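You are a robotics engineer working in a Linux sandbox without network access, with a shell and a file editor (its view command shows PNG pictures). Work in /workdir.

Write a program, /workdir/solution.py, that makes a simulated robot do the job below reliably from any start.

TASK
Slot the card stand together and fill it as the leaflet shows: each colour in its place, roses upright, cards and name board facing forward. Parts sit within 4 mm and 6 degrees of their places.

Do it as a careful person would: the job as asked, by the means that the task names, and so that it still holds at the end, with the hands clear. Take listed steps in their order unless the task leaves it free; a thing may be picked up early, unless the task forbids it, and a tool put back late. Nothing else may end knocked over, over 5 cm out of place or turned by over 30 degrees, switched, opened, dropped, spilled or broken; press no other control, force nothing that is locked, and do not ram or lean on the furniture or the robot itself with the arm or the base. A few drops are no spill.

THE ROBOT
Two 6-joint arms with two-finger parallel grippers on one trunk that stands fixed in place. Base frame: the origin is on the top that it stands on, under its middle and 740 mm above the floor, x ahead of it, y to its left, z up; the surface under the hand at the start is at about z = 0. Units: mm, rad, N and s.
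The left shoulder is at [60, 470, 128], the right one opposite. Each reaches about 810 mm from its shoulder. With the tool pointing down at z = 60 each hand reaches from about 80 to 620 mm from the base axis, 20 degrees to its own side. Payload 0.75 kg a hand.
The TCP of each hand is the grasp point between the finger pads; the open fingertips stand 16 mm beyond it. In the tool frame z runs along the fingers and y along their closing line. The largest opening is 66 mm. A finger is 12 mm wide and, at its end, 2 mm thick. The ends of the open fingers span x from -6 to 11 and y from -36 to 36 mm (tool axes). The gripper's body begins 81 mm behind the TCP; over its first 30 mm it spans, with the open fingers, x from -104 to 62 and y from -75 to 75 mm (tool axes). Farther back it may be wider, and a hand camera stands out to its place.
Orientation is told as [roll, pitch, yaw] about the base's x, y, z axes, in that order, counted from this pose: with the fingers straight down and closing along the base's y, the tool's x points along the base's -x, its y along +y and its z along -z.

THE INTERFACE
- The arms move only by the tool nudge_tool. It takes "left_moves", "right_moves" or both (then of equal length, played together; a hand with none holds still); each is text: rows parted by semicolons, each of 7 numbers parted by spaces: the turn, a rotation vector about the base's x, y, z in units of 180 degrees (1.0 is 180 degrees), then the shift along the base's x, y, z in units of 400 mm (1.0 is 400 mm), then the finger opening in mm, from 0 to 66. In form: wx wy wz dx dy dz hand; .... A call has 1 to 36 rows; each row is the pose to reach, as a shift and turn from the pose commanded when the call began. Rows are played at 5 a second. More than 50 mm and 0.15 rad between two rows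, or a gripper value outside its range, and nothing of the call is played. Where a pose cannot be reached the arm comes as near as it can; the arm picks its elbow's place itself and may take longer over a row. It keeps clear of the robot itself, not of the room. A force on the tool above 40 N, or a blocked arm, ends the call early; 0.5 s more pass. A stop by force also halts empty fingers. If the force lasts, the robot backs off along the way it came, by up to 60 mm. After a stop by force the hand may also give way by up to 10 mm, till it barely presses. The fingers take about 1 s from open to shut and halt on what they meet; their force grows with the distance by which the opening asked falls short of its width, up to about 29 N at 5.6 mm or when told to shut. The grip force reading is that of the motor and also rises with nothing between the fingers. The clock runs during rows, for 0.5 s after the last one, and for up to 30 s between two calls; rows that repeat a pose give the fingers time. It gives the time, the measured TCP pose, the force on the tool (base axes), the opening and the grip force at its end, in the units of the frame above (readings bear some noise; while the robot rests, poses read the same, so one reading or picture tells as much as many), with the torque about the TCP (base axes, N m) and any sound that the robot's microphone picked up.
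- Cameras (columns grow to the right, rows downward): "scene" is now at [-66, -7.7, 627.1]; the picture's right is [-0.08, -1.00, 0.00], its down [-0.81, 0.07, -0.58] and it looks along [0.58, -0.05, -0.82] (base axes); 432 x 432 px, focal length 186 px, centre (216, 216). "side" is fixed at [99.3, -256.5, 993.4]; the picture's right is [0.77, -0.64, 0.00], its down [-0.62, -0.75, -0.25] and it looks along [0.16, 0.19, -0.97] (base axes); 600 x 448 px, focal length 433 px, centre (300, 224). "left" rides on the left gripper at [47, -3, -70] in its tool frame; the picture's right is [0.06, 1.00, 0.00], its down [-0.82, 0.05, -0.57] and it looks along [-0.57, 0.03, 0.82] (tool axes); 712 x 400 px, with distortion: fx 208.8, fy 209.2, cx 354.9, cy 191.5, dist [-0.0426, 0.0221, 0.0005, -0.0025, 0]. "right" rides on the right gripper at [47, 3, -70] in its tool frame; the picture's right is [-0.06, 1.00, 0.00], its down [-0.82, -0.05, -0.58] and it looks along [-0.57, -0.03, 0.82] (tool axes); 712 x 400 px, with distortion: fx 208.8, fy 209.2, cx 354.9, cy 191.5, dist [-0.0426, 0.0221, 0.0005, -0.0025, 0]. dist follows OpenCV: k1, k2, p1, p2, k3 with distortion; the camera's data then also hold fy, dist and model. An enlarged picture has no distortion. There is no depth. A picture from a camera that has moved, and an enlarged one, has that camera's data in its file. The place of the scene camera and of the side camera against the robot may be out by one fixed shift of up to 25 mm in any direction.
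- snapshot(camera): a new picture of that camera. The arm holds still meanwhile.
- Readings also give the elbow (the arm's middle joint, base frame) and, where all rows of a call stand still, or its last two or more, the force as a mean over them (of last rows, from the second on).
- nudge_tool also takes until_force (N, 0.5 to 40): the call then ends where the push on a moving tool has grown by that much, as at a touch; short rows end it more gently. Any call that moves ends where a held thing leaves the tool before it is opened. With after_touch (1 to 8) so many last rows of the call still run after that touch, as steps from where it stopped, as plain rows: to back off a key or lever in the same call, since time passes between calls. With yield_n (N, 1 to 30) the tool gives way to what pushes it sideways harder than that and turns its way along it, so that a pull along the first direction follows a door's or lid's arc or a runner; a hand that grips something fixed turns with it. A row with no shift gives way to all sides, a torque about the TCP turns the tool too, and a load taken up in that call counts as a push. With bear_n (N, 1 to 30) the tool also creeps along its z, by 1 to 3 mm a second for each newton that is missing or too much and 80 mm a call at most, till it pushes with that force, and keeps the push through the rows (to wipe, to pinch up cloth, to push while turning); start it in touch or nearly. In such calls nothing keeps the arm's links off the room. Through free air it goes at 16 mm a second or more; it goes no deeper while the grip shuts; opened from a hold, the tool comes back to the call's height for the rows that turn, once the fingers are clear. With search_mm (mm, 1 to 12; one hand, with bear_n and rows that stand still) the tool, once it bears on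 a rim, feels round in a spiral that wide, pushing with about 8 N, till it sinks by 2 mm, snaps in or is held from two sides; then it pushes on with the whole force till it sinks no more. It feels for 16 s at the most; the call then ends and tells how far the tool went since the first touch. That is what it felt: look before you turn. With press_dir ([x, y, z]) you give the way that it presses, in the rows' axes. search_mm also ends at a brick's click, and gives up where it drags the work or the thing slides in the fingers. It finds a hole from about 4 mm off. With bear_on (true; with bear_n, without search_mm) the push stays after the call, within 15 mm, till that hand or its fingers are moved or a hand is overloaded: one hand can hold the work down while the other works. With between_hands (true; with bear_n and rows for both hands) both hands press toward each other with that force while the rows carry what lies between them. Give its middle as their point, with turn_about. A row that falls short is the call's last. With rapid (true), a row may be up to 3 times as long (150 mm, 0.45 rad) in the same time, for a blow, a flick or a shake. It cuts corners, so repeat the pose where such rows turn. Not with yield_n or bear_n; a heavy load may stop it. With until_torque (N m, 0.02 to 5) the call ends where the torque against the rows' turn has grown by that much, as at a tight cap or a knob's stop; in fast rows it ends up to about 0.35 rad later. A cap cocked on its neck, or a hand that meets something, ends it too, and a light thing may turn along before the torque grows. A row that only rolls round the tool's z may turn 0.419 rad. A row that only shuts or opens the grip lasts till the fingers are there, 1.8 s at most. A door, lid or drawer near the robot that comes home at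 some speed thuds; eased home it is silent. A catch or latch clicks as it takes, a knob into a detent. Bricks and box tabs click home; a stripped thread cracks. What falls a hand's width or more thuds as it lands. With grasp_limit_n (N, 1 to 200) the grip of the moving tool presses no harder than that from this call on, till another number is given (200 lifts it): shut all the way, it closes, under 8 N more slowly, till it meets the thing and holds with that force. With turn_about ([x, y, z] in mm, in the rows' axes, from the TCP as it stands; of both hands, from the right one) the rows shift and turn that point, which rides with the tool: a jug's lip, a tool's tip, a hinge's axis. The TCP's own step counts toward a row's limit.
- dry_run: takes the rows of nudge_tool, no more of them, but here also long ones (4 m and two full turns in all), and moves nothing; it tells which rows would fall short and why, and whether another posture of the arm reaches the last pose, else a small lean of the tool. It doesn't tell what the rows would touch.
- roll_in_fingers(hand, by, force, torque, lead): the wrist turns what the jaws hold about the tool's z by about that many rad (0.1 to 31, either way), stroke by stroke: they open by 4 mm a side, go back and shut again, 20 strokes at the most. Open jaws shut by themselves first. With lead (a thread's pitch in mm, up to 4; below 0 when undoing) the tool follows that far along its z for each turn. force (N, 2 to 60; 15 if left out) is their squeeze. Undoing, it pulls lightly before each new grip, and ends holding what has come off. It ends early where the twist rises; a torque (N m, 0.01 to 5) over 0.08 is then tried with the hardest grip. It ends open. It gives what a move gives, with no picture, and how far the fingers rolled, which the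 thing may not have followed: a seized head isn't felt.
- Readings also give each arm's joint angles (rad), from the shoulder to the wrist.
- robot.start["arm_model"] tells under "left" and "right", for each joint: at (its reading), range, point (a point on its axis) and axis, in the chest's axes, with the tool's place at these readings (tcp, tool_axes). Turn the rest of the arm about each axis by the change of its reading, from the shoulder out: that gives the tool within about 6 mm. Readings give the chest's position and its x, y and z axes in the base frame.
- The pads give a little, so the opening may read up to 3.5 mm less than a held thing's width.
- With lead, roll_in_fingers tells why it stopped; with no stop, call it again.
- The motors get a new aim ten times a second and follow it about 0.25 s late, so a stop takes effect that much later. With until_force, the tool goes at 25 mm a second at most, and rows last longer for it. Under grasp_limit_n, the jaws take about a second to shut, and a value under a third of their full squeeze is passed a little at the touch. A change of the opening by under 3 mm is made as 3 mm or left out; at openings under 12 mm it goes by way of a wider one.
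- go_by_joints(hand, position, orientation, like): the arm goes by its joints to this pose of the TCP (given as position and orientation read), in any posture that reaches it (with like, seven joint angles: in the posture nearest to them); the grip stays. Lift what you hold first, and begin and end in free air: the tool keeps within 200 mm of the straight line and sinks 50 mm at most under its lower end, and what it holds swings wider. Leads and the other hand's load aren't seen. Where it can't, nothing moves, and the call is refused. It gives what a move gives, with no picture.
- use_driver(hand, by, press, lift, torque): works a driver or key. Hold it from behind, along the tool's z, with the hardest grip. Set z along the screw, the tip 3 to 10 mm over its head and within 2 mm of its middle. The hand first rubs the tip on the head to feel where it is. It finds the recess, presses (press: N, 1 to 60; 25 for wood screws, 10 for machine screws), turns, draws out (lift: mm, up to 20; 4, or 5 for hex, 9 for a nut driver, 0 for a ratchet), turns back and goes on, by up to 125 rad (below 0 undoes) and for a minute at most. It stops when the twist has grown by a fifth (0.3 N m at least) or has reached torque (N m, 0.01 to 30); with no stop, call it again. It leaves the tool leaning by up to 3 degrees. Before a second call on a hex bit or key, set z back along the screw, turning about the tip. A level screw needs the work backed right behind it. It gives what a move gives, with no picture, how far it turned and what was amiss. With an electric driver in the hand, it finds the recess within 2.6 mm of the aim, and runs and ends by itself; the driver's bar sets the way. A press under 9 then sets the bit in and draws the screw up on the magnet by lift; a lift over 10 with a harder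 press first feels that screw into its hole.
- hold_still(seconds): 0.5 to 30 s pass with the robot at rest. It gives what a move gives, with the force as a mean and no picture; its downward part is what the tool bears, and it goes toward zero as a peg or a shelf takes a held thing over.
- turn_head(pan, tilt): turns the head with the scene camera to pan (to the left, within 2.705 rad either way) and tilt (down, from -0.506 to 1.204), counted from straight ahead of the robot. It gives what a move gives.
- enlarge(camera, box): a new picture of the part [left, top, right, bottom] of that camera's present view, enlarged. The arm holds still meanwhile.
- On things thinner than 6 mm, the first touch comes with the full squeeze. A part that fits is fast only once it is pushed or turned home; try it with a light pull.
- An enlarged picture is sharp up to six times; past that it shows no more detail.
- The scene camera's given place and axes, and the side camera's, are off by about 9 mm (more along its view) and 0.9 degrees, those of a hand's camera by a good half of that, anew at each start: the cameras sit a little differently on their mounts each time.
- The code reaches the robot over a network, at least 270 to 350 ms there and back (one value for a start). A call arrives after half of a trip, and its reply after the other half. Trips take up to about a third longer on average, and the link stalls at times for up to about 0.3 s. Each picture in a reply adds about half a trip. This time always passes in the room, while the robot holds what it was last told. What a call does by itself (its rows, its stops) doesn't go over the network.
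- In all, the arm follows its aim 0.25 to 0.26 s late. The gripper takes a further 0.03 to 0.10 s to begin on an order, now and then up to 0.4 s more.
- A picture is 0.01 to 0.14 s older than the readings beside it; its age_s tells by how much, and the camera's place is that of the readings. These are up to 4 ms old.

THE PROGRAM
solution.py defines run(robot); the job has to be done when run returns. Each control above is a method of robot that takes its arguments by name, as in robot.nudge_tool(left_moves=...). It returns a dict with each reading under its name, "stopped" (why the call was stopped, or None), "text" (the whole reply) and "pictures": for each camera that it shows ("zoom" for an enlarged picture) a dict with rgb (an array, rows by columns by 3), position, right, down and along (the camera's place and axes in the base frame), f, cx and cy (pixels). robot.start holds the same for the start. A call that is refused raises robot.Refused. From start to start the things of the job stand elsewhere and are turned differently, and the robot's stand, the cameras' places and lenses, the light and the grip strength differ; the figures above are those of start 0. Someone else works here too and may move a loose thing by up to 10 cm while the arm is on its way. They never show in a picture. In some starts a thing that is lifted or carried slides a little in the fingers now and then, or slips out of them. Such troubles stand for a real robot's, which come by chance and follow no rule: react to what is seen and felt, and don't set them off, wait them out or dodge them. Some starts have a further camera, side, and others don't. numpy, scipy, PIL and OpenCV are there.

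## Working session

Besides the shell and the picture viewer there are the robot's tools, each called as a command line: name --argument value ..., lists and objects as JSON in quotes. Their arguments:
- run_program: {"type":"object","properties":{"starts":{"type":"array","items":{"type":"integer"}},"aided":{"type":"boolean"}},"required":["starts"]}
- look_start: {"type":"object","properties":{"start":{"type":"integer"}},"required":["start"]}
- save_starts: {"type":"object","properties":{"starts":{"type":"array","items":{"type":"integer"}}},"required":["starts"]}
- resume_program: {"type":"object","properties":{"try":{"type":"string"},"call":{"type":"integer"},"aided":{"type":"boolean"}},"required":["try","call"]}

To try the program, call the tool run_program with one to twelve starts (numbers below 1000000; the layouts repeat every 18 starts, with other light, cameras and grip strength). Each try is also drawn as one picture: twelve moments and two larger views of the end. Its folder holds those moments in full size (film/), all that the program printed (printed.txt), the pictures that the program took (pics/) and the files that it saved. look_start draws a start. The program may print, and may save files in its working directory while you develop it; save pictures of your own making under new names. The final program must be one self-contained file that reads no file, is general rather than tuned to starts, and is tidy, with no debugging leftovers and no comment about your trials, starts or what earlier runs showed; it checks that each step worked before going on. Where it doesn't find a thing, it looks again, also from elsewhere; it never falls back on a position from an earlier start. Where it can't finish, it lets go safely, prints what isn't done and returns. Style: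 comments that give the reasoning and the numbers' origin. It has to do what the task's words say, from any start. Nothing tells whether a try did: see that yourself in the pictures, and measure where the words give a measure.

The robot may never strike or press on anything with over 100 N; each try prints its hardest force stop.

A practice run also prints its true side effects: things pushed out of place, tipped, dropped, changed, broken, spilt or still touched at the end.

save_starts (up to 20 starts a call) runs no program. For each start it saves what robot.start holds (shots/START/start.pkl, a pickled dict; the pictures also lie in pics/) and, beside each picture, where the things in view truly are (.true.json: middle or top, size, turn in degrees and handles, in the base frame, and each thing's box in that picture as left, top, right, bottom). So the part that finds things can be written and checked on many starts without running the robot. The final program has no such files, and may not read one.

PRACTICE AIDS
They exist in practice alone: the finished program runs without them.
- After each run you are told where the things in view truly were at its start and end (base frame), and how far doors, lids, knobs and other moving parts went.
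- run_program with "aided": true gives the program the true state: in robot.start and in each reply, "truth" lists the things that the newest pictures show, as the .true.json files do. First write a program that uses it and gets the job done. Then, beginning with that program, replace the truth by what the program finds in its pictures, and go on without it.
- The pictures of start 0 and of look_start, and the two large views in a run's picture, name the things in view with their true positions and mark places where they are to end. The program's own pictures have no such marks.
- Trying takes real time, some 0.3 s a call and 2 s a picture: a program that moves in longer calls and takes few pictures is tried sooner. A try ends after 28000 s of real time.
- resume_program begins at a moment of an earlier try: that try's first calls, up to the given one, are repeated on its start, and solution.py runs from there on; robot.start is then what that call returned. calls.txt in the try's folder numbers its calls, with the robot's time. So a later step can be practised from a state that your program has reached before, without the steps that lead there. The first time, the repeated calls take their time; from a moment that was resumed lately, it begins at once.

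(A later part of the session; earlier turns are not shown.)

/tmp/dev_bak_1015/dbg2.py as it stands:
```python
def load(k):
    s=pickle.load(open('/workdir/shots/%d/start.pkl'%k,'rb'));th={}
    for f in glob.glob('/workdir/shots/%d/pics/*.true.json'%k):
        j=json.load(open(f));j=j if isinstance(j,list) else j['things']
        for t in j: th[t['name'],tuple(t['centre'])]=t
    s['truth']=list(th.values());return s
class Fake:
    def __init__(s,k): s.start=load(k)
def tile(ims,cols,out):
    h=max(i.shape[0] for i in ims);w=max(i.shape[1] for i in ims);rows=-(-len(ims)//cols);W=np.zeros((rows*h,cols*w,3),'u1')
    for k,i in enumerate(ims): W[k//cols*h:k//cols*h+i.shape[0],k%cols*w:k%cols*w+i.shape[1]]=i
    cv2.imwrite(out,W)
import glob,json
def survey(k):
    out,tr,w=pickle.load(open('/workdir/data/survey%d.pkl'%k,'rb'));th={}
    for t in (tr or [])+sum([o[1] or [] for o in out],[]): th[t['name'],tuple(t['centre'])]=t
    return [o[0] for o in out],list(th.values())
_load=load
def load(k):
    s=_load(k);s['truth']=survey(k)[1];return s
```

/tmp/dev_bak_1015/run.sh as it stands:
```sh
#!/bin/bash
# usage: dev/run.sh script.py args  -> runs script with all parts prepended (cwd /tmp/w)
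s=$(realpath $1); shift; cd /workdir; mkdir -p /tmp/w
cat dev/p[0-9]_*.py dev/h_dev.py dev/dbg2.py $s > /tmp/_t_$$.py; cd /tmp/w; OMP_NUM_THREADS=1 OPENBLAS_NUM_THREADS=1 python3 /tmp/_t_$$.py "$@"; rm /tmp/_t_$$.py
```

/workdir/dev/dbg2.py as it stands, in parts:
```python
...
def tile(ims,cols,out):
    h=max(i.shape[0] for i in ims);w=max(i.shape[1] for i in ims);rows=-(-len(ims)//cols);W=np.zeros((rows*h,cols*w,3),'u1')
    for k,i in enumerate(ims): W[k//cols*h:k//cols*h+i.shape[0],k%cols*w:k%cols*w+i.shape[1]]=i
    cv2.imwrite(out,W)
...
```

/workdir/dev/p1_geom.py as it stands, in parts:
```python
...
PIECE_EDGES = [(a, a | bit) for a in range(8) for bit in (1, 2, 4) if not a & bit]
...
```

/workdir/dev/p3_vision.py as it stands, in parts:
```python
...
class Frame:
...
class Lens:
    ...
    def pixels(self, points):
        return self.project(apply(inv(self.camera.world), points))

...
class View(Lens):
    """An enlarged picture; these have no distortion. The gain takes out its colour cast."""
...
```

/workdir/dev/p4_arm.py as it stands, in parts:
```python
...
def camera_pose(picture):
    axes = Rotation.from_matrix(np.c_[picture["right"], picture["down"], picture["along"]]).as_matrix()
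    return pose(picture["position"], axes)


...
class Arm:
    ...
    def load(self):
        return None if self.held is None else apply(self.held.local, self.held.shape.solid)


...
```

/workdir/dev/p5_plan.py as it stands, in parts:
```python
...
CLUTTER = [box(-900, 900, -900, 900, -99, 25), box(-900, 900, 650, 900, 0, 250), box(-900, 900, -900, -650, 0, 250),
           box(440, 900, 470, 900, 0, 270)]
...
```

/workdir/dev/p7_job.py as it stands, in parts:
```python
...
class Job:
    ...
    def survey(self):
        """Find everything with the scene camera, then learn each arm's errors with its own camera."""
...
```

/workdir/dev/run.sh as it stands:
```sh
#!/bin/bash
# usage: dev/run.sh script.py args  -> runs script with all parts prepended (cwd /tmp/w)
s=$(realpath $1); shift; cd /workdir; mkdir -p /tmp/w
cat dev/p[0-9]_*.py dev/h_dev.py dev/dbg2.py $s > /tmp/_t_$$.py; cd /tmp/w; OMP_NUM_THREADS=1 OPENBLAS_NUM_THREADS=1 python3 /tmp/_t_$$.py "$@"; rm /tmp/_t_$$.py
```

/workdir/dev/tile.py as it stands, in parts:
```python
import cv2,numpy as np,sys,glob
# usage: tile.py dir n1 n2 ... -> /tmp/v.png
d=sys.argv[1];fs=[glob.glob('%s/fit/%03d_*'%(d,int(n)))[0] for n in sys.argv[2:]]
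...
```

run_program --starts '[0,3,4,5,7,14]'

```text
start 0: the program ran to its end; ended at 497 s after 282 calls; force stops 0; side effects: none; picture: runs/017_start0/film.png
truly, at the start (base frame, mm): card stand base middle [277.0, -34.0, 10.0], turned -33.0 degrees; stepped side panel middle [539.0, 177.0, 64.0], turned 160.0 degrees; stepped side panel middle [580.0, 161.0, 64.0], turned 160.0 degrees; card ledge middle [160.0, -278.0, 15.0], turned -145.0 degrees; card ledge middle [299.0, -355.0, 15.0], turned -81.0 degrees; card ledge middle [376.0, -329.0, 15.0], turned -97.0 degrees; name board middle [440.0, -278.0, 21.0], turned -89.0 degrees; back rail middle [482.0, -278.0, 25.0], turned -89.0 degrees; greeting card middle [294.0, 184.0, 50.0], turned -93.0 degrees; greeting card middle [359.0, 289.0, 50.0], turned -93.0 degrees; greeting card middle [229.0, 187.0, 50.0], turned -93.0 degrees; greeting card middle [349.0, 181.0, 50.0], turned -93.0 degrees; greeting card middle [234.0, 295.0, 50.0], turned -93.0 degrees; greeting card middle [299.0, 292.0, 50.0], turned -93.0 degrees; wide slotted block middle [294.0, 238.0, 10.0], turned -93.0 degrees; short slotted block middle [559.0, 169.0, 8.0], turned -110.0 degrees
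truly, at the end (base frame, mm): card stand base middle [276.0, -34.0, 10.0], turned -33.0 degrees; stepped side panel middle [335.0, -73.0, 65.0], turned 147.0 degrees; stepped side panel middle [218.0, 3.0, 65.0], turned 147.0 degrees; card ledge middle [278.0, -33.0, 68.0], turned -33.0 degrees; card ledge middle [260.0, -60.0, 98.0], turned -33.0 degrees; card ledge middle [295.0, -5.0, 38.0], turned -33.0 degrees; name board middle [437.0, -279.0, 21.0], turned -89.0 degrees; back rail middle [247.0, -81.0, 114.0], turned 147.0 degrees; greeting card middle [294.0, 184.0, 50.0], turned -93.0 degrees; greeting card middle [359.0, 289.0, 50.0], turned -93.0 degrees; greeting card middle [229.0, 187.0, 50.0], turned -93.0 degrees; greeting card middle [349.0, 181.0, 50.0], turned -93.0 degrees; greeting card middle [234.0, 295.0, 50.0], turned -93.0 degrees; greeting card middle [299.0, 292.0, 50.0], turned -93.0 degrees; low slotted block middle [458.0, -278.0, 7.0], turned -89.0 degrees; card stand leaflet middle [625.0, -153.0, 133.0], turned -94.0 degrees
left panel 2 [-0.6  0.4  0.4 -0.2  0.2  0.2]
right panel 1 [-0.3  0.1  0.4 -0.3  0.3  0.1]
back rail 1 [-0.1  1.   0.4  0.3  0.1  0.2]
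front ledge 1 [0.4 0.9 0.1 0.3 0.1 0. ]
middle ledge 1 [0.3 1.5 0.1 0.3 0.1 0.1]
back ledge 1 [0.4 2.  0.2 0.4 0.1 0. ]
CRASH Failed('the name board is not where it was')

start 3: the program ran to its end; ended at 853 s after 446 calls; force stops 0; side effects: none; picture: runs/017_start3/film.png
truly, at the start (base frame, mm): card stand base middle [193.0, -29.0, 10.0], turned -1.0 degrees; stepped side panel middle [566.0, 188.0, 64.0], turned -157.0 degrees; stepped side panel middle [606.0, 205.0, 64.0], turned -157.0 degrees; card ledge middle [184.0, -285.0, 15.0], turned -128.0 degrees; card ledge middle [305.0, -261.0, 15.0], turned 80.0 degrees; card ledge middle [375.0, -250.0, 15.0], turned -91.0 degrees; name board middle [425.0, -248.0, 21.0], turned -97.0 degrees; back rail middle [467.0, -253.0, 25.0], turned -97.0 degrees; greeting card middle [295.0, 156.0, 50.0], turned -91.0 degrees; greeting card middle [357.0, 263.0, 50.0], turned -91.0 degrees; greeting card middle [231.0, 157.0, 50.0], turned -91.0 degrees; greeting card middle [351.0, 156.0, 50.0], turned -91.0 degrees; greeting card middle [232.0, 265.0, 50.0], turned -91.0 degrees; greeting card middle [297.0, 264.0, 50.0], turned -91.0 degrees; low slotted block middle [446.0, -251.0, 7.0], turned -97.0 degrees; wide slotted block middle [294.0, 210.0, 10.0], turned -91.0 degrees
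truly, at the end (base frame, mm): card stand base middle [193.0, -29.0, 10.0], turned -1.0 degrees; stepped side panel middle [263.0, -31.0, 65.0], turned 179.0 degrees; stepped side panel middle [123.0, -27.0, 65.0], turned 179.0 degrees; card ledge middle [193.0, 7.0, 38.0], turned 179.0 degrees; card ledge middle [193.0, -26.0, 68.0], turned 179.0 degrees; card ledge middle [192.0, -59.0, 98.0], turned 179.0 degrees; name board middle [194.0, 30.0, 36.0], turned 179.0 degrees; back rail middle [191.0, -84.0, 114.0], turned 179.0 degrees; greeting card middle [294.0, 157.0, 50.0], turned -91.0 degrees; greeting card middle [356.0, 264.0, 50.0], turned -91.0 degrees; greeting card middle [242.0, -25.0, 110.0], turned 179.0 degrees; greeting card middle [349.0, 156.0, 50.0], turned -91.0 degrees; greeting card middle [242.0, -60.0, 140.0], turned 179.0 degrees; greeting card middle [142.0, -60.0, 140.0], turned 179.0 degrees; wide slotted block middle [292.0, 211.0, 10.0], turned -91.0 degrees; low slotted block middle [444.0, -251.0, 7.0], turned -98.0 degrees
left panel 2 [-0.   0.3  0.3 -0.6 -0.1  0.2]
right panel 1 [ 0.1  0.   0.  -0.2  0.   0. ]
back rail 1 [-0.2  1.2  0.1  0.2 -0.1  0.1]
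front ledge 1 [ 0.4  0.1 -0.   0.1 -0.   0.1]
middle ledge 1 [-0.   1.   0.1  0.4  0.   0. ]
back ledge 1 [ 0.4  1.3  0.2  0.1 -0.   0.1]
name board 1 [0.4 0.2 0.4 0.3 0.  0.1]
purple card 1 [-0.2  1.   1.2 -0.2  0.   0.1]
red card 1 [-0.2  0.9 -0.2 -2.9 -0.1  0.1]
blue card 1 [ 0.3  1.6 -0.   1.2 -0.9  0.1]
CRASH Failed('the green is not where it was')

start 4: the program ran to its end; ended at 842 s after 434 calls; force stops 0; side effects: none; picture: runs/017_start4/film.png
truly, at the start (base frame, mm): card stand base middle [255.0, 3.0, 10.0], turned 105.0 degrees; stepped side panel middle [465.0, 245.0, 64.0], turned 142.0 degrees; stepped side panel middle [499.0, 218.0, 64.0], turned 142.0 degrees; card ledge middle [106.0, -225.0, 15.0], turned 88.0 degrees; card ledge middle [269.0, -274.0, 15.0], turned -76.0 degrees; card ledge middle [365.0, -307.0, 15.0], turned -89.0 degrees; name board middle [419.0, -267.0, 21.0], turned -86.0 degrees; back rail middle [461.0, -265.0, 25.0], turned -86.0 degrees; greeting card middle [280.0, 237.0, 50.0], turned -104.0 degrees; greeting card middle [365.0, 327.0, 50.0], turned -104.0 degrees; greeting card middle [217.0, 253.0, 50.0], turned -104.0 degrees; greeting card middle [333.0, 223.0, 50.0], turned -104.0 degrees; greeting card middle [244.0, 358.0, 50.0], turned -104.0 degrees; greeting card middle [307.0, 342.0, 50.0], turned -104.0 degrees; wide slotted block middle [291.0, 290.0, 10.0], turned -104.0 degrees; low slotted block middle [440.0, -266.0, 7.0], turned -86.0 degrees
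truly, at the end (base frame, mm): card stand base middle [255.0, 3.0, 10.0], turned 105.0 degrees; stepped side panel middle [274.0, -64.0, 65.0], turned -75.0 degrees; stepped side panel middle [237.0, 71.0, 65.0], turned -75.0 degrees; card ledge middle [284.0, 11.0, 98.0], turned -75.0 degrees; card ledge middle [253.0, 3.0, 68.0], turned 105.0 degrees; card ledge middle [221.0, -6.0, 38.0], turned 105.0 degrees; name board middle [198.0, -12.0, 36.0], turned -75.0 degrees; back rail middle [308.0, 18.0, 114.0], turned -75.0 degrees; greeting card middle [278.0, 238.0, 50.0], turned -104.0 degrees; greeting card middle [363.0, 328.0, 50.0], turned -104.0 degrees; greeting card middle [240.0, 51.0, 110.0], turned -75.0 degrees; greeting card middle [331.0, 225.0, 50.0], turned -104.0 degrees; greeting card middle [270.0, 58.0, 140.0], turned -75.0 degrees; greeting card middle [295.0, -37.0, 140.0], turned -75.0 degrees; wide slotted block middle [289.0, 291.0, 10.0], turned -104.0 degrees; short slotted block middle [479.0, 233.0, 8.0], turned -128.0 degrees
left panel 1 [-0.2 -0.3 -0.1 -0.6  0.   0.2]
right panel 1 [ 0.2 -0.1  0.4 -0.1  0.  -0. ]
back rail 1 [ 0.3  0.9  0.4  0.2 -0.1  0.4]
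front ledge 1 [ 0.3  0.3 -0.  -0.   0.1  0.2]
middle ledge 1 [-0.2  0.7  0.   0.2  0.   0.1]
back ledge 1 [0.2 1.2 0.1 0.3 0.1 0.1]
name board 1 [ 0.3  0.   0.1  0.6  0.  -0. ]
purple card 1 [ 0.7  1.3  0.3  2.4  0.1 -0.2]
red card 1 [-0.1  1.8 -0.   1.1  0.   0. ]
blue card 1 [ 0.2  1.2  0.2 -0.3 -0.2 -0.1]
CRASH Failed('the green is not where it was')

start 5: the program ran to its end; ended at 742 s after 387 calls; force stops 0; side effects: none; picture: runs/017_start5/film.png
truly, at the start (base frame, mm): card stand base middle [327.0, -105.0, 10.0], turned -91.0 degrees; stepped side panel middle [549.0, 110.0, 64.0], turned -177.0 degrees; stepped side panel middle [593.0, 112.0, 64.0], turned -177.0 degrees; card ledge middle [182.0, -252.0, 15.0], turned -88.0 degrees; card ledge middle [249.0, -372.0, 15.0], turned -100.0 degrees; card ledge middle [335.0, -360.0, 15.0], turned 82.0 degrees; name board middle [404.0, -379.0, 21.0], turned -95.0 degrees; back rail middle [446.0, -382.0, 25.0], turned -95.0 degrees; greeting card middle [255.0, 122.0, 50.0], turned -68.0 degrees; greeting card middle [270.0, 245.0, 50.0], turned -68.0 degrees; greeting card middle [194.0, 98.0, 50.0], turned -68.0 degrees; greeting card middle [306.0, 143.0, 50.0], turned -68.0 degrees; greeting card middle [154.0, 198.0, 50.0], turned -68.0 degrees; greeting card middle [214.0, 222.0, 50.0], turned -68.0 degrees; wide slotted block middle [232.0, 171.0, 10.0], turned -68.0 degrees; low slotted block middle [425.0, -381.0, 7.0], turned -95.0 degrees
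truly, at the end (base frame, mm): card stand base middle [327.0, -105.0, 10.0], turned -91.0 degrees; stepped side panel middle [328.0, -35.0, 65.0], turned -91.0 degrees; stepped side panel middle [326.0, -175.0, 65.0], turned -91.0 degrees; card ledge middle [291.0, -104.0, 38.0], turned 89.0 degrees; card ledge middle [357.0, -106.0, 98.0], turned 89.0 degrees; card ledge middle [324.0, -105.0, 68.0], turned -91.0 degrees; name board middle [268.0, -104.0, 36.0], turned -91.0 degrees; back rail middle [382.0, -106.0, 114.0], turned -91.0 degrees; greeting card middle [255.0, 122.0, 50.0], turned -68.0 degrees; greeting card middle [270.0, 245.0, 50.0], turned -68.0 degrees; greeting card middle [194.0, 98.0, 50.0], turned -68.0 degrees; greeting card middle [306.0, 143.0, 50.0], turned -68.0 degrees; greeting card middle [356.0, -55.0, 140.0], turned -91.0 degrees; greeting card middle [215.0, 222.0, 50.0], turned -68.0 degrees; wide slotted block middle [232.0, 171.0, 10.0], turned -68.0 degrees; short locking wedge middle [294.0, 350.0, 11.0], turned -90.0 degrees
left panel 1 [ 0.1 -0.2  0.  -0.9 -0.2  0.2]
right panel 1 [ 0.  -0.2  0.  -0.8  0.1 -0.2]
back rail 1 [ 0.   1.2  0.2  0.8 -0.1  0.1]
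front ledge 1 [ 0.1  0.8 -0.   0.3 -0.1  0.2]
middle ledge 1 [ 0.7  0.8 -0.   0.1 -0.   0. ]
back ledge 1 [ 0.   1.5  0.2  0.7 -0.   0. ]
name board 2 [ 0.4  0.2  0.2  0.4 -0.  -0.2]
purple card 1 [-0.5  1.3  0.3  2.3  0.  -0. ]
CRASH Failed('the red is not where it was')

start 7: the program ran to its end; ended at 84 s after 38 calls; force stops 0; side effects: none; picture: runs/017_start7/film.png
truly, at the start (base frame, mm): card stand base middle [221.0, 89.0, 10.0], turned 164.0 degrees; stepped side panel middle [479.0, 343.0, 64.0], turned -154.0 degrees; stepped side panel middle [518.0, 362.0, 64.0], turned -154.0 degrees; card ledge middle [256.0, -182.0, 15.0], turned 98.0 degrees; card ledge middle [312.0, -165.0, 15.0], turned -90.0 degrees; card ledge middle [134.0, -194.0, 15.0], turned -97.0 degrees; name board middle [364.0, -154.0, 21.0], turned -82.0 degrees; back rail middle [405.0, -148.0, 25.0], turned -82.0 degrees; greeting card middle [255.0, 319.0, 50.0], turned -114.0 degrees; greeting card middle [353.0, 394.0, 50.0], turned -114.0 degrees; greeting card middle [195.0, 345.0, 50.0], turned -114.0 degrees; greeting card middle [305.0, 297.0, 50.0], turned -114.0 degrees; greeting card middle [239.0, 444.0, 50.0], turned -114.0 degrees; greeting card middle [298.0, 418.0, 50.0], turned -114.0 degrees; wide slotted block middle [274.0, 370.0, 10.0], turned -114.0 degrees; bright roller middle [365.0, -692.0, 24.0], turned 0.0 degrees
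truly, at the end (base frame, mm): card stand base middle [221.0, 89.0, 10.0], turned 164.0 degrees; stepped side panel middle [479.0, 343.0, 64.0], turned -154.0 degrees; stepped side panel middle [518.0, 362.0, 64.0], turned -154.0 degrees; card ledge middle [256.0, -182.0, 15.0], turned 98.0 degrees; card ledge middle [312.0, -165.0, 15.0], turned -90.0 degrees; card ledge middle [134.0, -194.0, 15.0], turned -97.0 degrees; name board middle [364.0, -154.0, 21.0], turned -82.0 degrees; back rail middle [405.0, -148.0, 25.0], turned -82.0 degrees; greeting card middle [255.0, 319.0, 50.0], turned -114.0 degrees; greeting card middle [353.0, 394.0, 50.0], turned -114.0 degrees; greeting card middle [195.0, 345.0, 50.0], turned -114.0 degrees; greeting card middle [305.0, 297.0, 50.0], turned -114.0 degrees; greeting card middle [239.0, 444.0, 50.0], turned -114.0 degrees; greeting card middle [298.0, 418.0, 50.0], turned -114.0 degrees; short locking wedge middle [294.0, 550.0, 11.0], turned -90.0 degrees; double bearing block middle [184.0, -565.0, 18.0], turned -90.0 degrees
CRASH Blocked('the goal is taken')

start 14: the program ran to its end; ended at 168 s after 86 calls; force stops 0; side effects: none; picture: runs/017_start14/film.png
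truly, at the start (base frame, mm): card stand base middle [234.0, 90.0, 10.0], turned -176.0 degrees; stepped side panel middle [441.0, 369.0, 64.0], turned 140.0 degrees; stepped side panel middle [475.0, 341.0, 64.0], turned 140.0 degrees; card ledge middle [144.0, -140.0, 15.0], turned -32.0 degrees; card ledge middle [294.0, -207.0, 15.0], turned -82.0 degrees; card ledge middle [362.0, -167.0, 15.0], turned -88.0 degrees; name board middle [418.0, -151.0, 21.0], turned -96.0 degrees; back rail middle [460.0, -155.0, 25.0], turned -96.0 degrees; greeting card middle [216.0, 313.0, 50.0], turned -112.0 degrees; greeting card middle [311.0, 391.0, 50.0], turned -112.0 degrees; greeting card middle [155.0, 337.0, 50.0], turned -112.0 degrees; greeting card middle [267.0, 292.0, 50.0], turned -112.0 degrees; greeting card middle [196.0, 437.0, 50.0], turned -112.0 degrees; greeting card middle [256.0, 413.0, 50.0], turned -112.0 degrees; bright roller middle [365.0, -692.0, 24.0], turned 0.0 degrees; dark roller middle [293.0, -685.0, 24.0], turned 0.0 degrees
truly, at the end (base frame, mm): card stand base middle [234.0, 90.0, 10.0], turned -176.0 degrees; stepped side panel middle [440.0, 370.0, 64.0], turned 140.0 degrees; stepped side panel middle [164.0, 85.0, 65.0], turned 4.0 degrees; card ledge middle [144.0, -140.0, 15.0], turned -32.0 degrees; card ledge middle [294.0, -207.0, 15.0], turned -82.0 degrees; card ledge middle [362.0, -167.0, 15.0], turned -88.0 degrees; name board middle [418.0, -151.0, 21.0], turned -96.0 degrees; back rail middle [460.0, -155.0, 25.0], turned -96.0 degrees; greeting card middle [216.0, 313.0, 50.0], turned -112.0 degrees; greeting card middle [311.0, 391.0, 50.0], turned -112.0 degrees; greeting card middle [155.0, 337.0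, 50.0], turned -112.0 degrees; greeting card middle [267.0, 292.0, 50.0], turned -112.0 degrees; greeting card middle [196.0, 437.0, 50.0], turned -112.0 degrees; greeting card middle [256.0, 413.0, 50.0], turned -112.0 degrees; short slotted block middle [456.0, 356.0, 8.0], turned -130.0 degrees; low slotted block middle [439.0, -153.0, 7.0], turned -96.0 degrees
left panel 2 [-0.1 -0.   0.1 -0.4  0.3 -0. ]
CRASH Failed('the panel is not where it was')
```

```bash
cd /workdir/runs; for s in 0 3 4 5 7 14; do echo "--- $s"; grep -E "=====| pre |END|HEARD|SOUND" 017_start$s/log.txt | cut -c1-210 | tail -n 30 | grep -vE "=====.*(panel|ledge|rail)" | tail -n 9; done; tail -n 20 017_start7/log.txt | cut -c1-200
```

```text
--- 0
 fit 20 pre panel  0.94/35 panel 0.92/61 panel 0.89/107
 fit 57 pre panel  0.81/37 panel 0.88/132
 fit 82 pre board  0.86/39 name b 0.95/9 back r 0.78/38 ledge 0.80/59
 fit 101 pre board  0.42/55 name b 0.26/40 ledge 1.00/50 ledge 0.96/53
 fit 120 pre ledge 1.00/71 ledge 0.97/23
 fit 139 pre ledge 1.00/50
===== name board r 1.3 0/24/0 51.227506507
 fit 158 pre board  0.50/57 name b 0.18/35
END wall 881
--- 3
 fit 183 pre card b 0.89/35 yellow 0.84/8 red 0.98/12 purple 0.94/25
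===== red card l 5.4 17/77/20>-34/81/-30@[420   0  65] 60.207536019
 fit 199 pre card b 0.96/52 pink 0.92/16 yellow 1.00/24 red 0.95/29
 fit 203 pre red 0.76/28
===== blue card l 0.5 17/77/10 63.953105353
 fit 218 pre card b 0.96/57 green 0.96/15 pink 0.98/24 blue 0.76/22 name b 1.00/4 ledge 1.00/7
===== green card l 0.0 0/77/0 67.876664527
 fit 234 pre card b 0.95/49 green 0.45/15 pink 0.87/20 yellow 0.79/14
END wall 1406
--- 4
===== purple card l 0.0 0/77/0 54.768941619
 fit 168 pre card b 0.98/59 pink 0.85/3 blue 1.00/8 yellow 0.98/16 red 0.99/30 purple 1.00/18
===== red card l 0.2 -17/77/-10 57.841536169
 fit 184 pre card b 0.96/74 green 0.92/3 pink 0.92/19 blue 0.87/1 yellow 0.90/20 red 0.89/36
===== blue card l 0.3 0/77/0 62.001603779
 fit 206 pre card b 0.98/54 green 0.95/16 pink 0.99/30 blue 0.61/24
===== green card l 0.5 0/77/-10 65.463371541
 fit 222 pre card b 0.99/47 green 0.51/27 pink 0.96/25 yellow 1.00/5 panel  1.00/62
END wall 1395
--- 5
 fit 102 pre board  0.43/57 name b 0.04/13 ledge 1.00/80 ledge 0.74/44
 fit 121 pre name b 0.77/18 ledge 1.00/80
===== name board r 1.4 0/24/0 49.754408548
 fit 140 pre board  0.99/69 name b 1.00/14
===== purple card l 0.6 0/77/-30 54.986300164
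 fit 168 pre card b 0.86/52 pink 0.91/6 blue 1.00/14 yellow 0.62/21 red 0.48/25 purple 0.92/34
===== red card r 1.6 34/77/40 59.235349106
 fit 187 pre card b 0.97/46 green 1.00/15 pink 0.91/26 blue 1.00/9 yellow 0.66/24 red 0.32/28
END wall 1227
--- 7
END wall 179
--- 14
 fit 20 pre panel  0.81/28 panel 0.75/144 panel 0.81/149
 fit 57 pre yellow 0.99/19 panel  0.43/39 panel 0.35/141
END wall 377
          ~~~~~~~~~~~~~~~~~~~~~~~~^^
  File "solution.py", line 1883, in work
    self.fill(seat)
    ~~~~~~~~~^^^^^^
  File "solution.py", line 1866, in fill
    self.place(self.fetch(plan), seat)
               ~~~~~~~~~~^^^^^^
  File "solution.py", line 1721, in fetch
    self.grasp(arm, part, plan.grasp, plan.slant)
    ~~~~~~~~~~^^^^^^^^^^^^^^^^^^^^^^^^^^^^^^^^^^^
  File "solution.py", line 1689, in grasp
    self.go(arm, arm.posture(backed(goal(), APPROACH)))
    ~~~~~~~^^^^^^^^^^^^^^^^^^^^^^^^^^^^^^^^^^^^^^^^^^^^
  File "solution.py", line 1567, in go
    path = self.planner.route(arm, goal)
  File "solution.py", line 1270, in route
    raise Blocked("the goal is taken")
<run_path>.Blocked: the goal is taken

END wall 179
```

```bash
cd /workdir/runs; python3 - <<'E'
import cv2,numpy as np,glob
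L=[('0',157),('0',101),('3',233),('3',234),('5',187),('14',56),('14',57),('4',222)]
a=[]
for s,n in L:
    f=glob.glob('017_start%s/fit/%03d_*'%(s,n))[0];x=cv2.imread(f);cv2.putText(x,s+' '+f.split('/')[-1],(4,14),0,.5,(255,255,0),1);a.append(x[:398,:712])
a=[cv2.copyMakeBorder(x,0,398-x.shape[0],0,712-x.shape[1],0) for x in a]
cv2.imwrite('/tmp/v.png',np.vstack([np.hstack(a[i:i+2]) for i in range(0,len(a),2)]))
E
```

```text
(no output)
```

View /tmp/v.png

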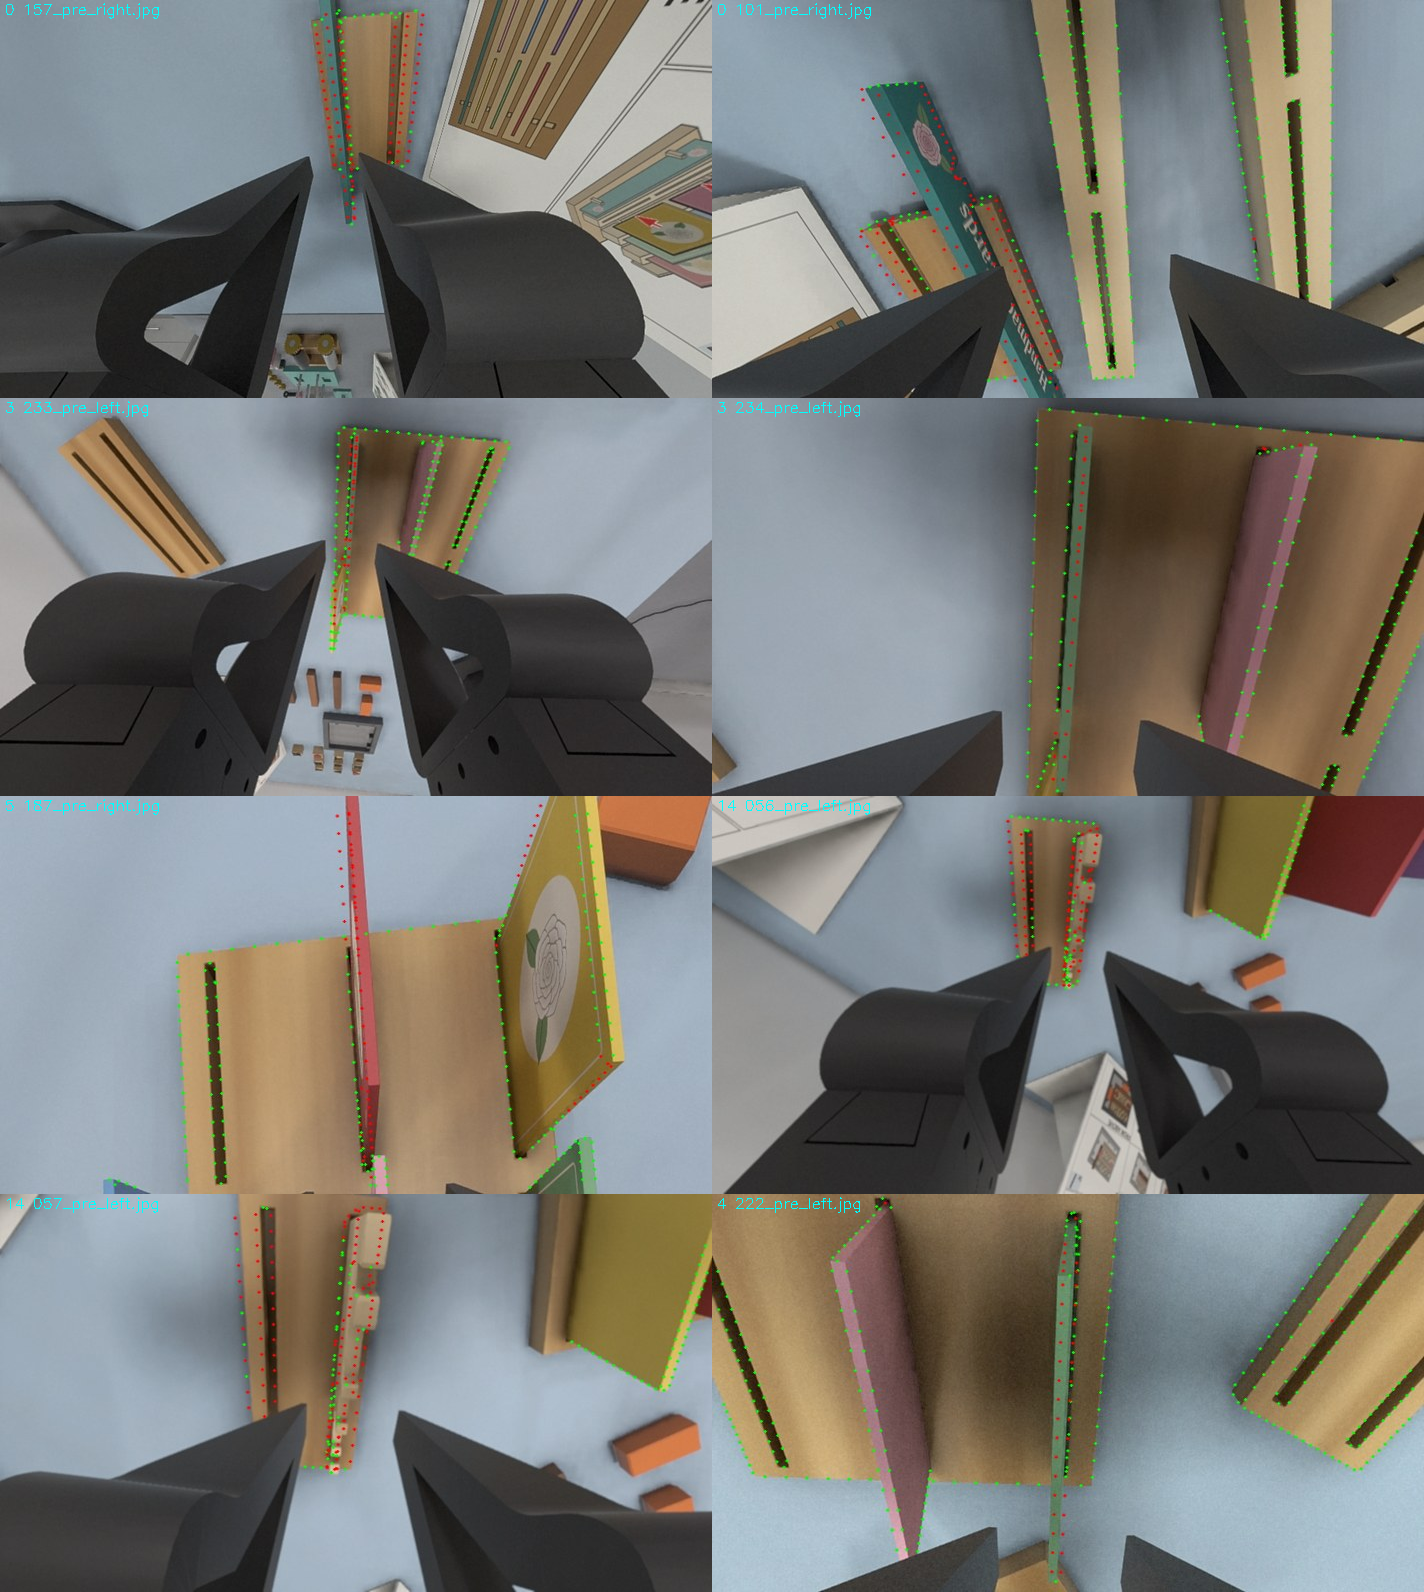

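```bash
cd /workdir; cat > /tmp/s.py <<'E'
ims=[]
for k in (5,7,14,0,9,16):
    p=survey(k)[0][0];im=p['rgb'][...,::-1].copy();f=Frame('c',None,camera_pose(p));v=View(p,f)
    im=cv2.resize(im,None,fx=1.6,fy=1.6,interpolation=cv2.INTER_CUBIC)
    for b in CLUTTER[3:]:
        for a,c in b[PIECE_EDGES]:
            P=v.pixels(np.linspace(a,c,20))*1.6
            cv2.polylines(im,[P.round().astype(np.int32)],False,(0,0,255),1)
    cv2.putText(im,str(k),(4,24),0,.8,(255,255,0),2);ims.append(im[:480])
tile(ims,2,'/tmp/v.png')
E
dev/run.sh /tmp/s.py; python3 - <<'E'
import json,glob
for k in range(18):
    th={}
    for f in glob.glob('/workdir/shots/%d/pics/*.true.json'%k):
        j=json.load(open(f));j=j if isinstance(j,list) else j['things']
        for t in j: th[t['name'],tuple(t['centre'])]=t
    print(k,[(t['name'][:22],[int(x) for x in t['centre']]) for t in th.values() if t['centre'][2]>66 or 'short slotted' in t['name']])
E
```

```text
0 [('short slotted block', [559, 169, 8])]
1 [('short slotted block', [528, 147, 8])]
2 [('short slotted block', [373, 136, 8])]
3 []
4 []
5 []
6 [('short slotted block', [526, 258, 8])]
7 []
8 []
9 [('short slotted block', [547, 201, 8])]
10 [('card stand leaflet', [581, -190, 133])]
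11 [('short slotted block', [407, 269, 8])]
12 [('card stand leaflet', [598, -122, 133])]
13 [('card stand leaflet', [576, -60, 133])]
14 []
15 []
16 [('short slotted block', [476, 261, 8])]
17 [('short slotted block', [468, 213, 8])]
```

View /tmp/v.png

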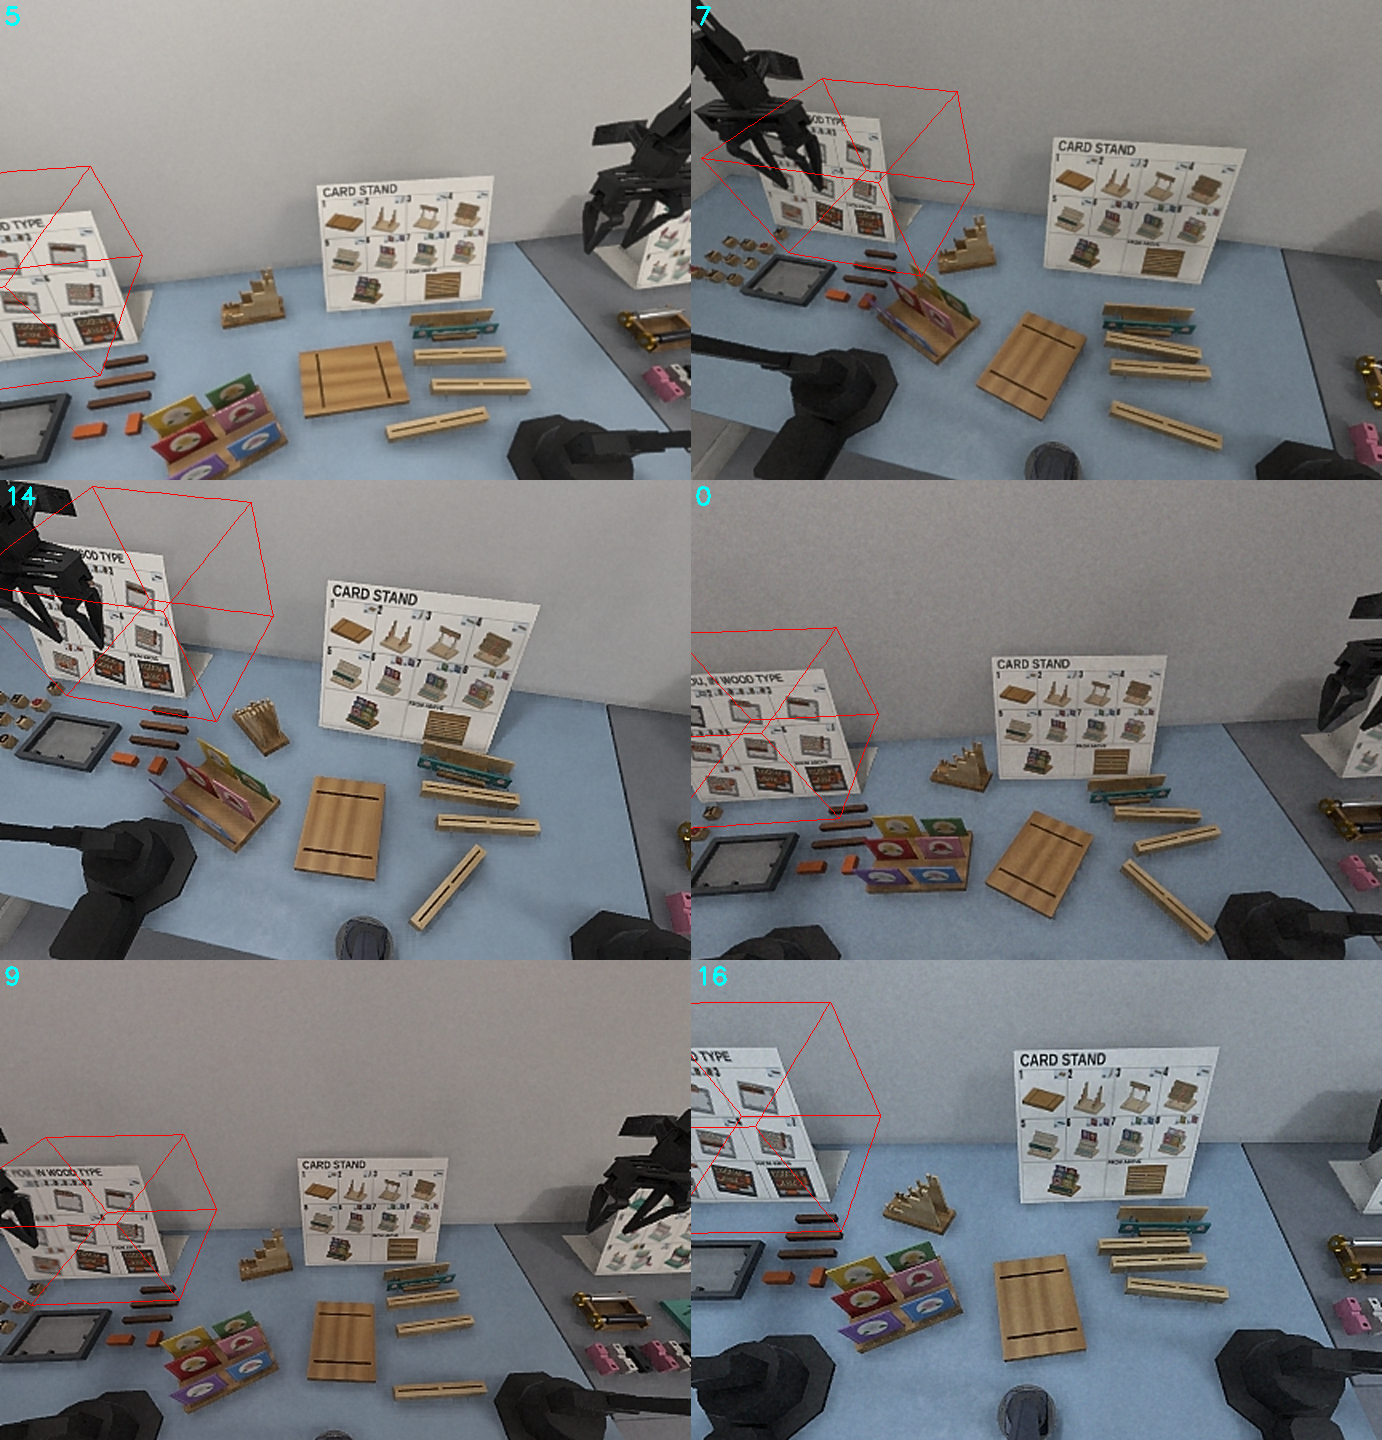

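```bash
cd /workdir/runs; awk '/===== red/{f=1} /===== blue/{exit} f' 017_start3/log.txt | grep -v creep | cut -c1-175; grep -h CHECKPOINT 017_start3/log.txt; for s in 0 3 5 14; do grep -B6 -A8 CAUGHT 017_start$s/log.txt | grep -E "start|push|misses|CAUGHT" | cut -c1-150; done
```

```text
===== red card l 5.4 17/77/20>-34/81/-30@[420   0  65] 60.207536019
 fit 199 pre card b 0.96/52 pink 0.92/16 yellow 1.00/24 red 0.95/29
  dip across 0.72 along [0.79 0.73] joints [ 1.25  5.31 -3.47 -2.44  1.9   1.23] way [ 1  1  1  1 -1 -1] sag [ -6.51  -8.45  10.93   7.5  -25.61 -15.47]
 fit 200 at card b 1.00/23 pink 1.00/5 yellow 1.00/7 red 0.94/16
 grasp miss [ 0.25 -1.21 -0.61 -0.04 -0.08  0.07]
 width 1.9
 fit 201 held red 1.00/15
 in hand [-0.93  0.06  0.56 -0.31  0.19 -0.17] 1.9
 fit 203 pre red 0.76/28
  dip across 1.84 along [0.88 1.11] joints [ 3.81  1.51 -2.02 -4.1   5.24  7.1 ] way [ 1  1 -1  1 -1 -1] sag [ -5.49 -11.2    7.79  15.25 -15.31 -12.62]
  dip across 0.45 along [0.28 0.41] joints [ 2.32  1.54 -3.54 -5.07  1.5   4.38] way [ 1  1 -1  1 -1 -1] sag [ -3.58 -10.45   6.78  13.21 -12.69  -9.07]
 fit 204 at red 0.89/14
 grasp miss [-0.83  0.67  0.32  0.21  0.1   0.08]
 width 1.9
 watch 5 [0.75]
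 fit 207 above red 0.88/39 base 0.93/21 panel 0.70/98 panel 0.91/37 purple 0.92/3 name b 0.90/32 back r 0.86/31 ledge 0.85/67 ledge 0.86/57 ledge 0.96/62
  misses [ 0.26 -3.79 45.13  0.26 -4.02 45.08] tilt [-0.83  0.03 -0.15] in hand [ 0.6  -0.13  1.45 -0.05 -0.14  0.01] base [188.21 -28.6  178.63] F [-0.7 -0.6  0.9] 1.9
  dip across 2.20 along [-2.51 -1.95] joints [-1.28 -1.03 -8.69 -3.13  2.67  2.01] way [ 1  1  1 -1 -1 -1] sag [-1.07 -9.49 13.11  5.75 -8.17 -6.15]
  dip across 0.88 along [-0.73 -0.53] joints [ 0.44 -2.57  0.85 -0.01 -3.48  0.82] way [ 1  1  1 -1 -1 -1] sag [ -2.22 -10.42   5.29   2.93  -5.76  -4.34]
 fit 210 near red 0.91/37 base 0.93/22 panel 0.72/80 panel 0.89/35 purple 1.00/4 name b 0.90/32 back r 0.87/30 ledge 0.87/67 ledge 0.84/61 ledge 0.99/62
  misses [-0.31  0.28 30.17 -0.31  0.37 30.35] tilt [ 0.18 -0.11  0.06] in hand [ 0.52 -0.12  1.58 -0.08 -0.17 -0.11] base [188.24 -28.58 178.62] F [1.9 1.2 1.8] 1.9
  dip across 0.69 along [-0.92 -0.56] joints [ 1.42 -1.08 -2.6  -2.34 -0.45 -0.06] way [ 1  1  1 -1 -1 -1] sag [ -2.22 -10.42   5.29   2.93  -5.76  -4.34]
  dip across 0.60 along [-0.64 -0.36] joints [ 0.91  1.21 -5.04 -2.7   2.66  2.14] way [ 1  1  1 -1 -1 -1] sag [ -1.51 -10.96   3.99   1.76  -5.99  -4.37]
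  dip across 0.35 along [1.03 0.94] joints [-1.48 -1.24  5.77  1.18 -5.16 -0.11] way [ 1  1  1 -1 -1 -1] sag [ -1.06 -10.35   1.47   0.41  -4.66  -3.3 ]
  start [ 0.21 -0.06 23.03  0.21  0.28 22.94]
 fit 213 gate18 red 0.84/33 base 0.93/22 panel 0.69/80 panel 0.87/30 purple 0.80/9 name b 0.91/31 back r 0.87/29 ledge 0.86/65 ledge 0.82/52 ledge 0.97/64
  misses [-0.19  0.47 12.13 -0.19  0.6  11.99] tilt [0.25 0.09 0.08] in hand [ 0.48 -0.16  1.78 -0.07 -0.2  -0.03] base [188.2  -28.55 178.62] F [1.5 1.7 1.3] 1.9
  end [ 0.14 -0.13  5.29  0.14 -0.1   5.02]
 fit 216 done red 0.89/32 base 0.92/24 panel 0.73/81 panel 0.84/46 purple 0.96/15 name b 0.90/32 back r 0.90/34 ledge 0.89/67 ledge 0.80/58 ledge 0.98/68
PLACED red card attempts 1 [-0.21  0.88 -0.22 -2.94 -0.11  0.14] (np.float64(0.8884873515745998), np.float64(32.28333333333333))
CHECKPOINT 407 blue card t 774.3 wall 1292
CHECKPOINT 38 left panel t 80.0 wall 186
CHECKPOINT 88 right panel t 176.2 wall 399
CHECKPOINT 124 back rail t 241.7 wall 513
CHECKPOINT 166 front ledge t 317.8 wall 602
CHECKPOINT 206 middle ledge t 391.4 wall 700
CHECKPOINT 246 back ledge t 462.0 wall 798
CHECKPOINT 284 name board t 530.7 wall 918
CHECKPOINT 322 purple card t 603.7 wall 1029
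CHECKPOINT 358 red card t 674.5 wall 1137
CHECKPOINT 407 blue card t 774.3 wall 1292
CHECKPOINT 441 green card t 837.4 wall 1391
  push [ 1.71  1.38 12.75  0.5   1.37 13.89]
  misses [ 2.91  0.14 13.85  1.4   0.13 13.24] tilt [-0.24 -1.11  0.62] in hand [-1.61  0.01  3.03 -0.74 -0.69 -0.54] base [279.92 -31.8  146.99] F [ 
 CAUGHT left panel 13
  misses [ 0.66  0.39 23.3   0.79  0.38 22.58] tilt [-0.3  -0.19 -0.05] in hand [-1.58  0.05  3.18 -0.59 -0.64 -0.18] base [279.92 -31.76 146.99] F [ 
  push [-0.72  2.02 11.09 -0.28  2.01 12.32]
  misses [-0.34 -0.48 13.21 -0.24 -0.59  7.56] tilt [-2.31  0.33 -0.05] in hand [ 0.5   0.05 -0.47 -0.76 -3.11 -0.17] base [187.77 -28.14 178.53] F [ 
 CAUGHT left panel 13
  misses [ 0.45 -0.62 26.02  1.49 -0.63 25.06] tilt [-0.4  -0.49 -0.42] in hand [ 0.47  0.09 -0.41 -0.82 -3.2  -0.11] base [187.77 -27.7  178.61] F [ 
  misses [-0.2   0.79 13.25 -0.2   0.34 13.17] tilt [ 0.18  0.03 -0.19] in hand [-0.22 -0.01 -0.13  0.17  0.01 -0.01] base [ 325.43 -102.7   -90.7 ] F
  misses [-0.38  0.15  5.82 -0.49  0.17  0.42] tilt [0.19 2.21 0.  ] in hand [-0.09  0.   -0.26  0.09  2.29 -0.22] base [ 325.44 -102.7   -90.71] F [0
 CAUGHT name board 6
  misses [ 2.02 -0.13 32.28  2.02  0.29 32.97] tilt [-0.08 -0.28  0.17] in hand [ 0.    0.03 -0.49  0.18  2.18 -0.13] base [ 325.53 -102.69  -90.7 ] F
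  start [ 0.42  0.06 20.66  0.41 -0.38 21.01]
  start [-0.5  -0.22 17.75 -0.49 -0.22 16.84]
  misses [-0.14 -0.83 12.78 -0.07 -0.86  9.98] tilt [-1.14 -0.06 -0.03] in hand [ 0.29 -0.01 -0.15 -0.32 -0.78 -0.2 ] base [237.53  86.94   3.15] F [-
 CAUGHT left panel 13
  misses [-0.63  1.36 28.24 -0.87  1.36 28.31] tilt [0.03 0.05 0.1 ] in hand [ 0.21  0.02  0.07 -0.27 -0.98 -0.26] base [237.38  86.94   3.18] F [ 1.2
```

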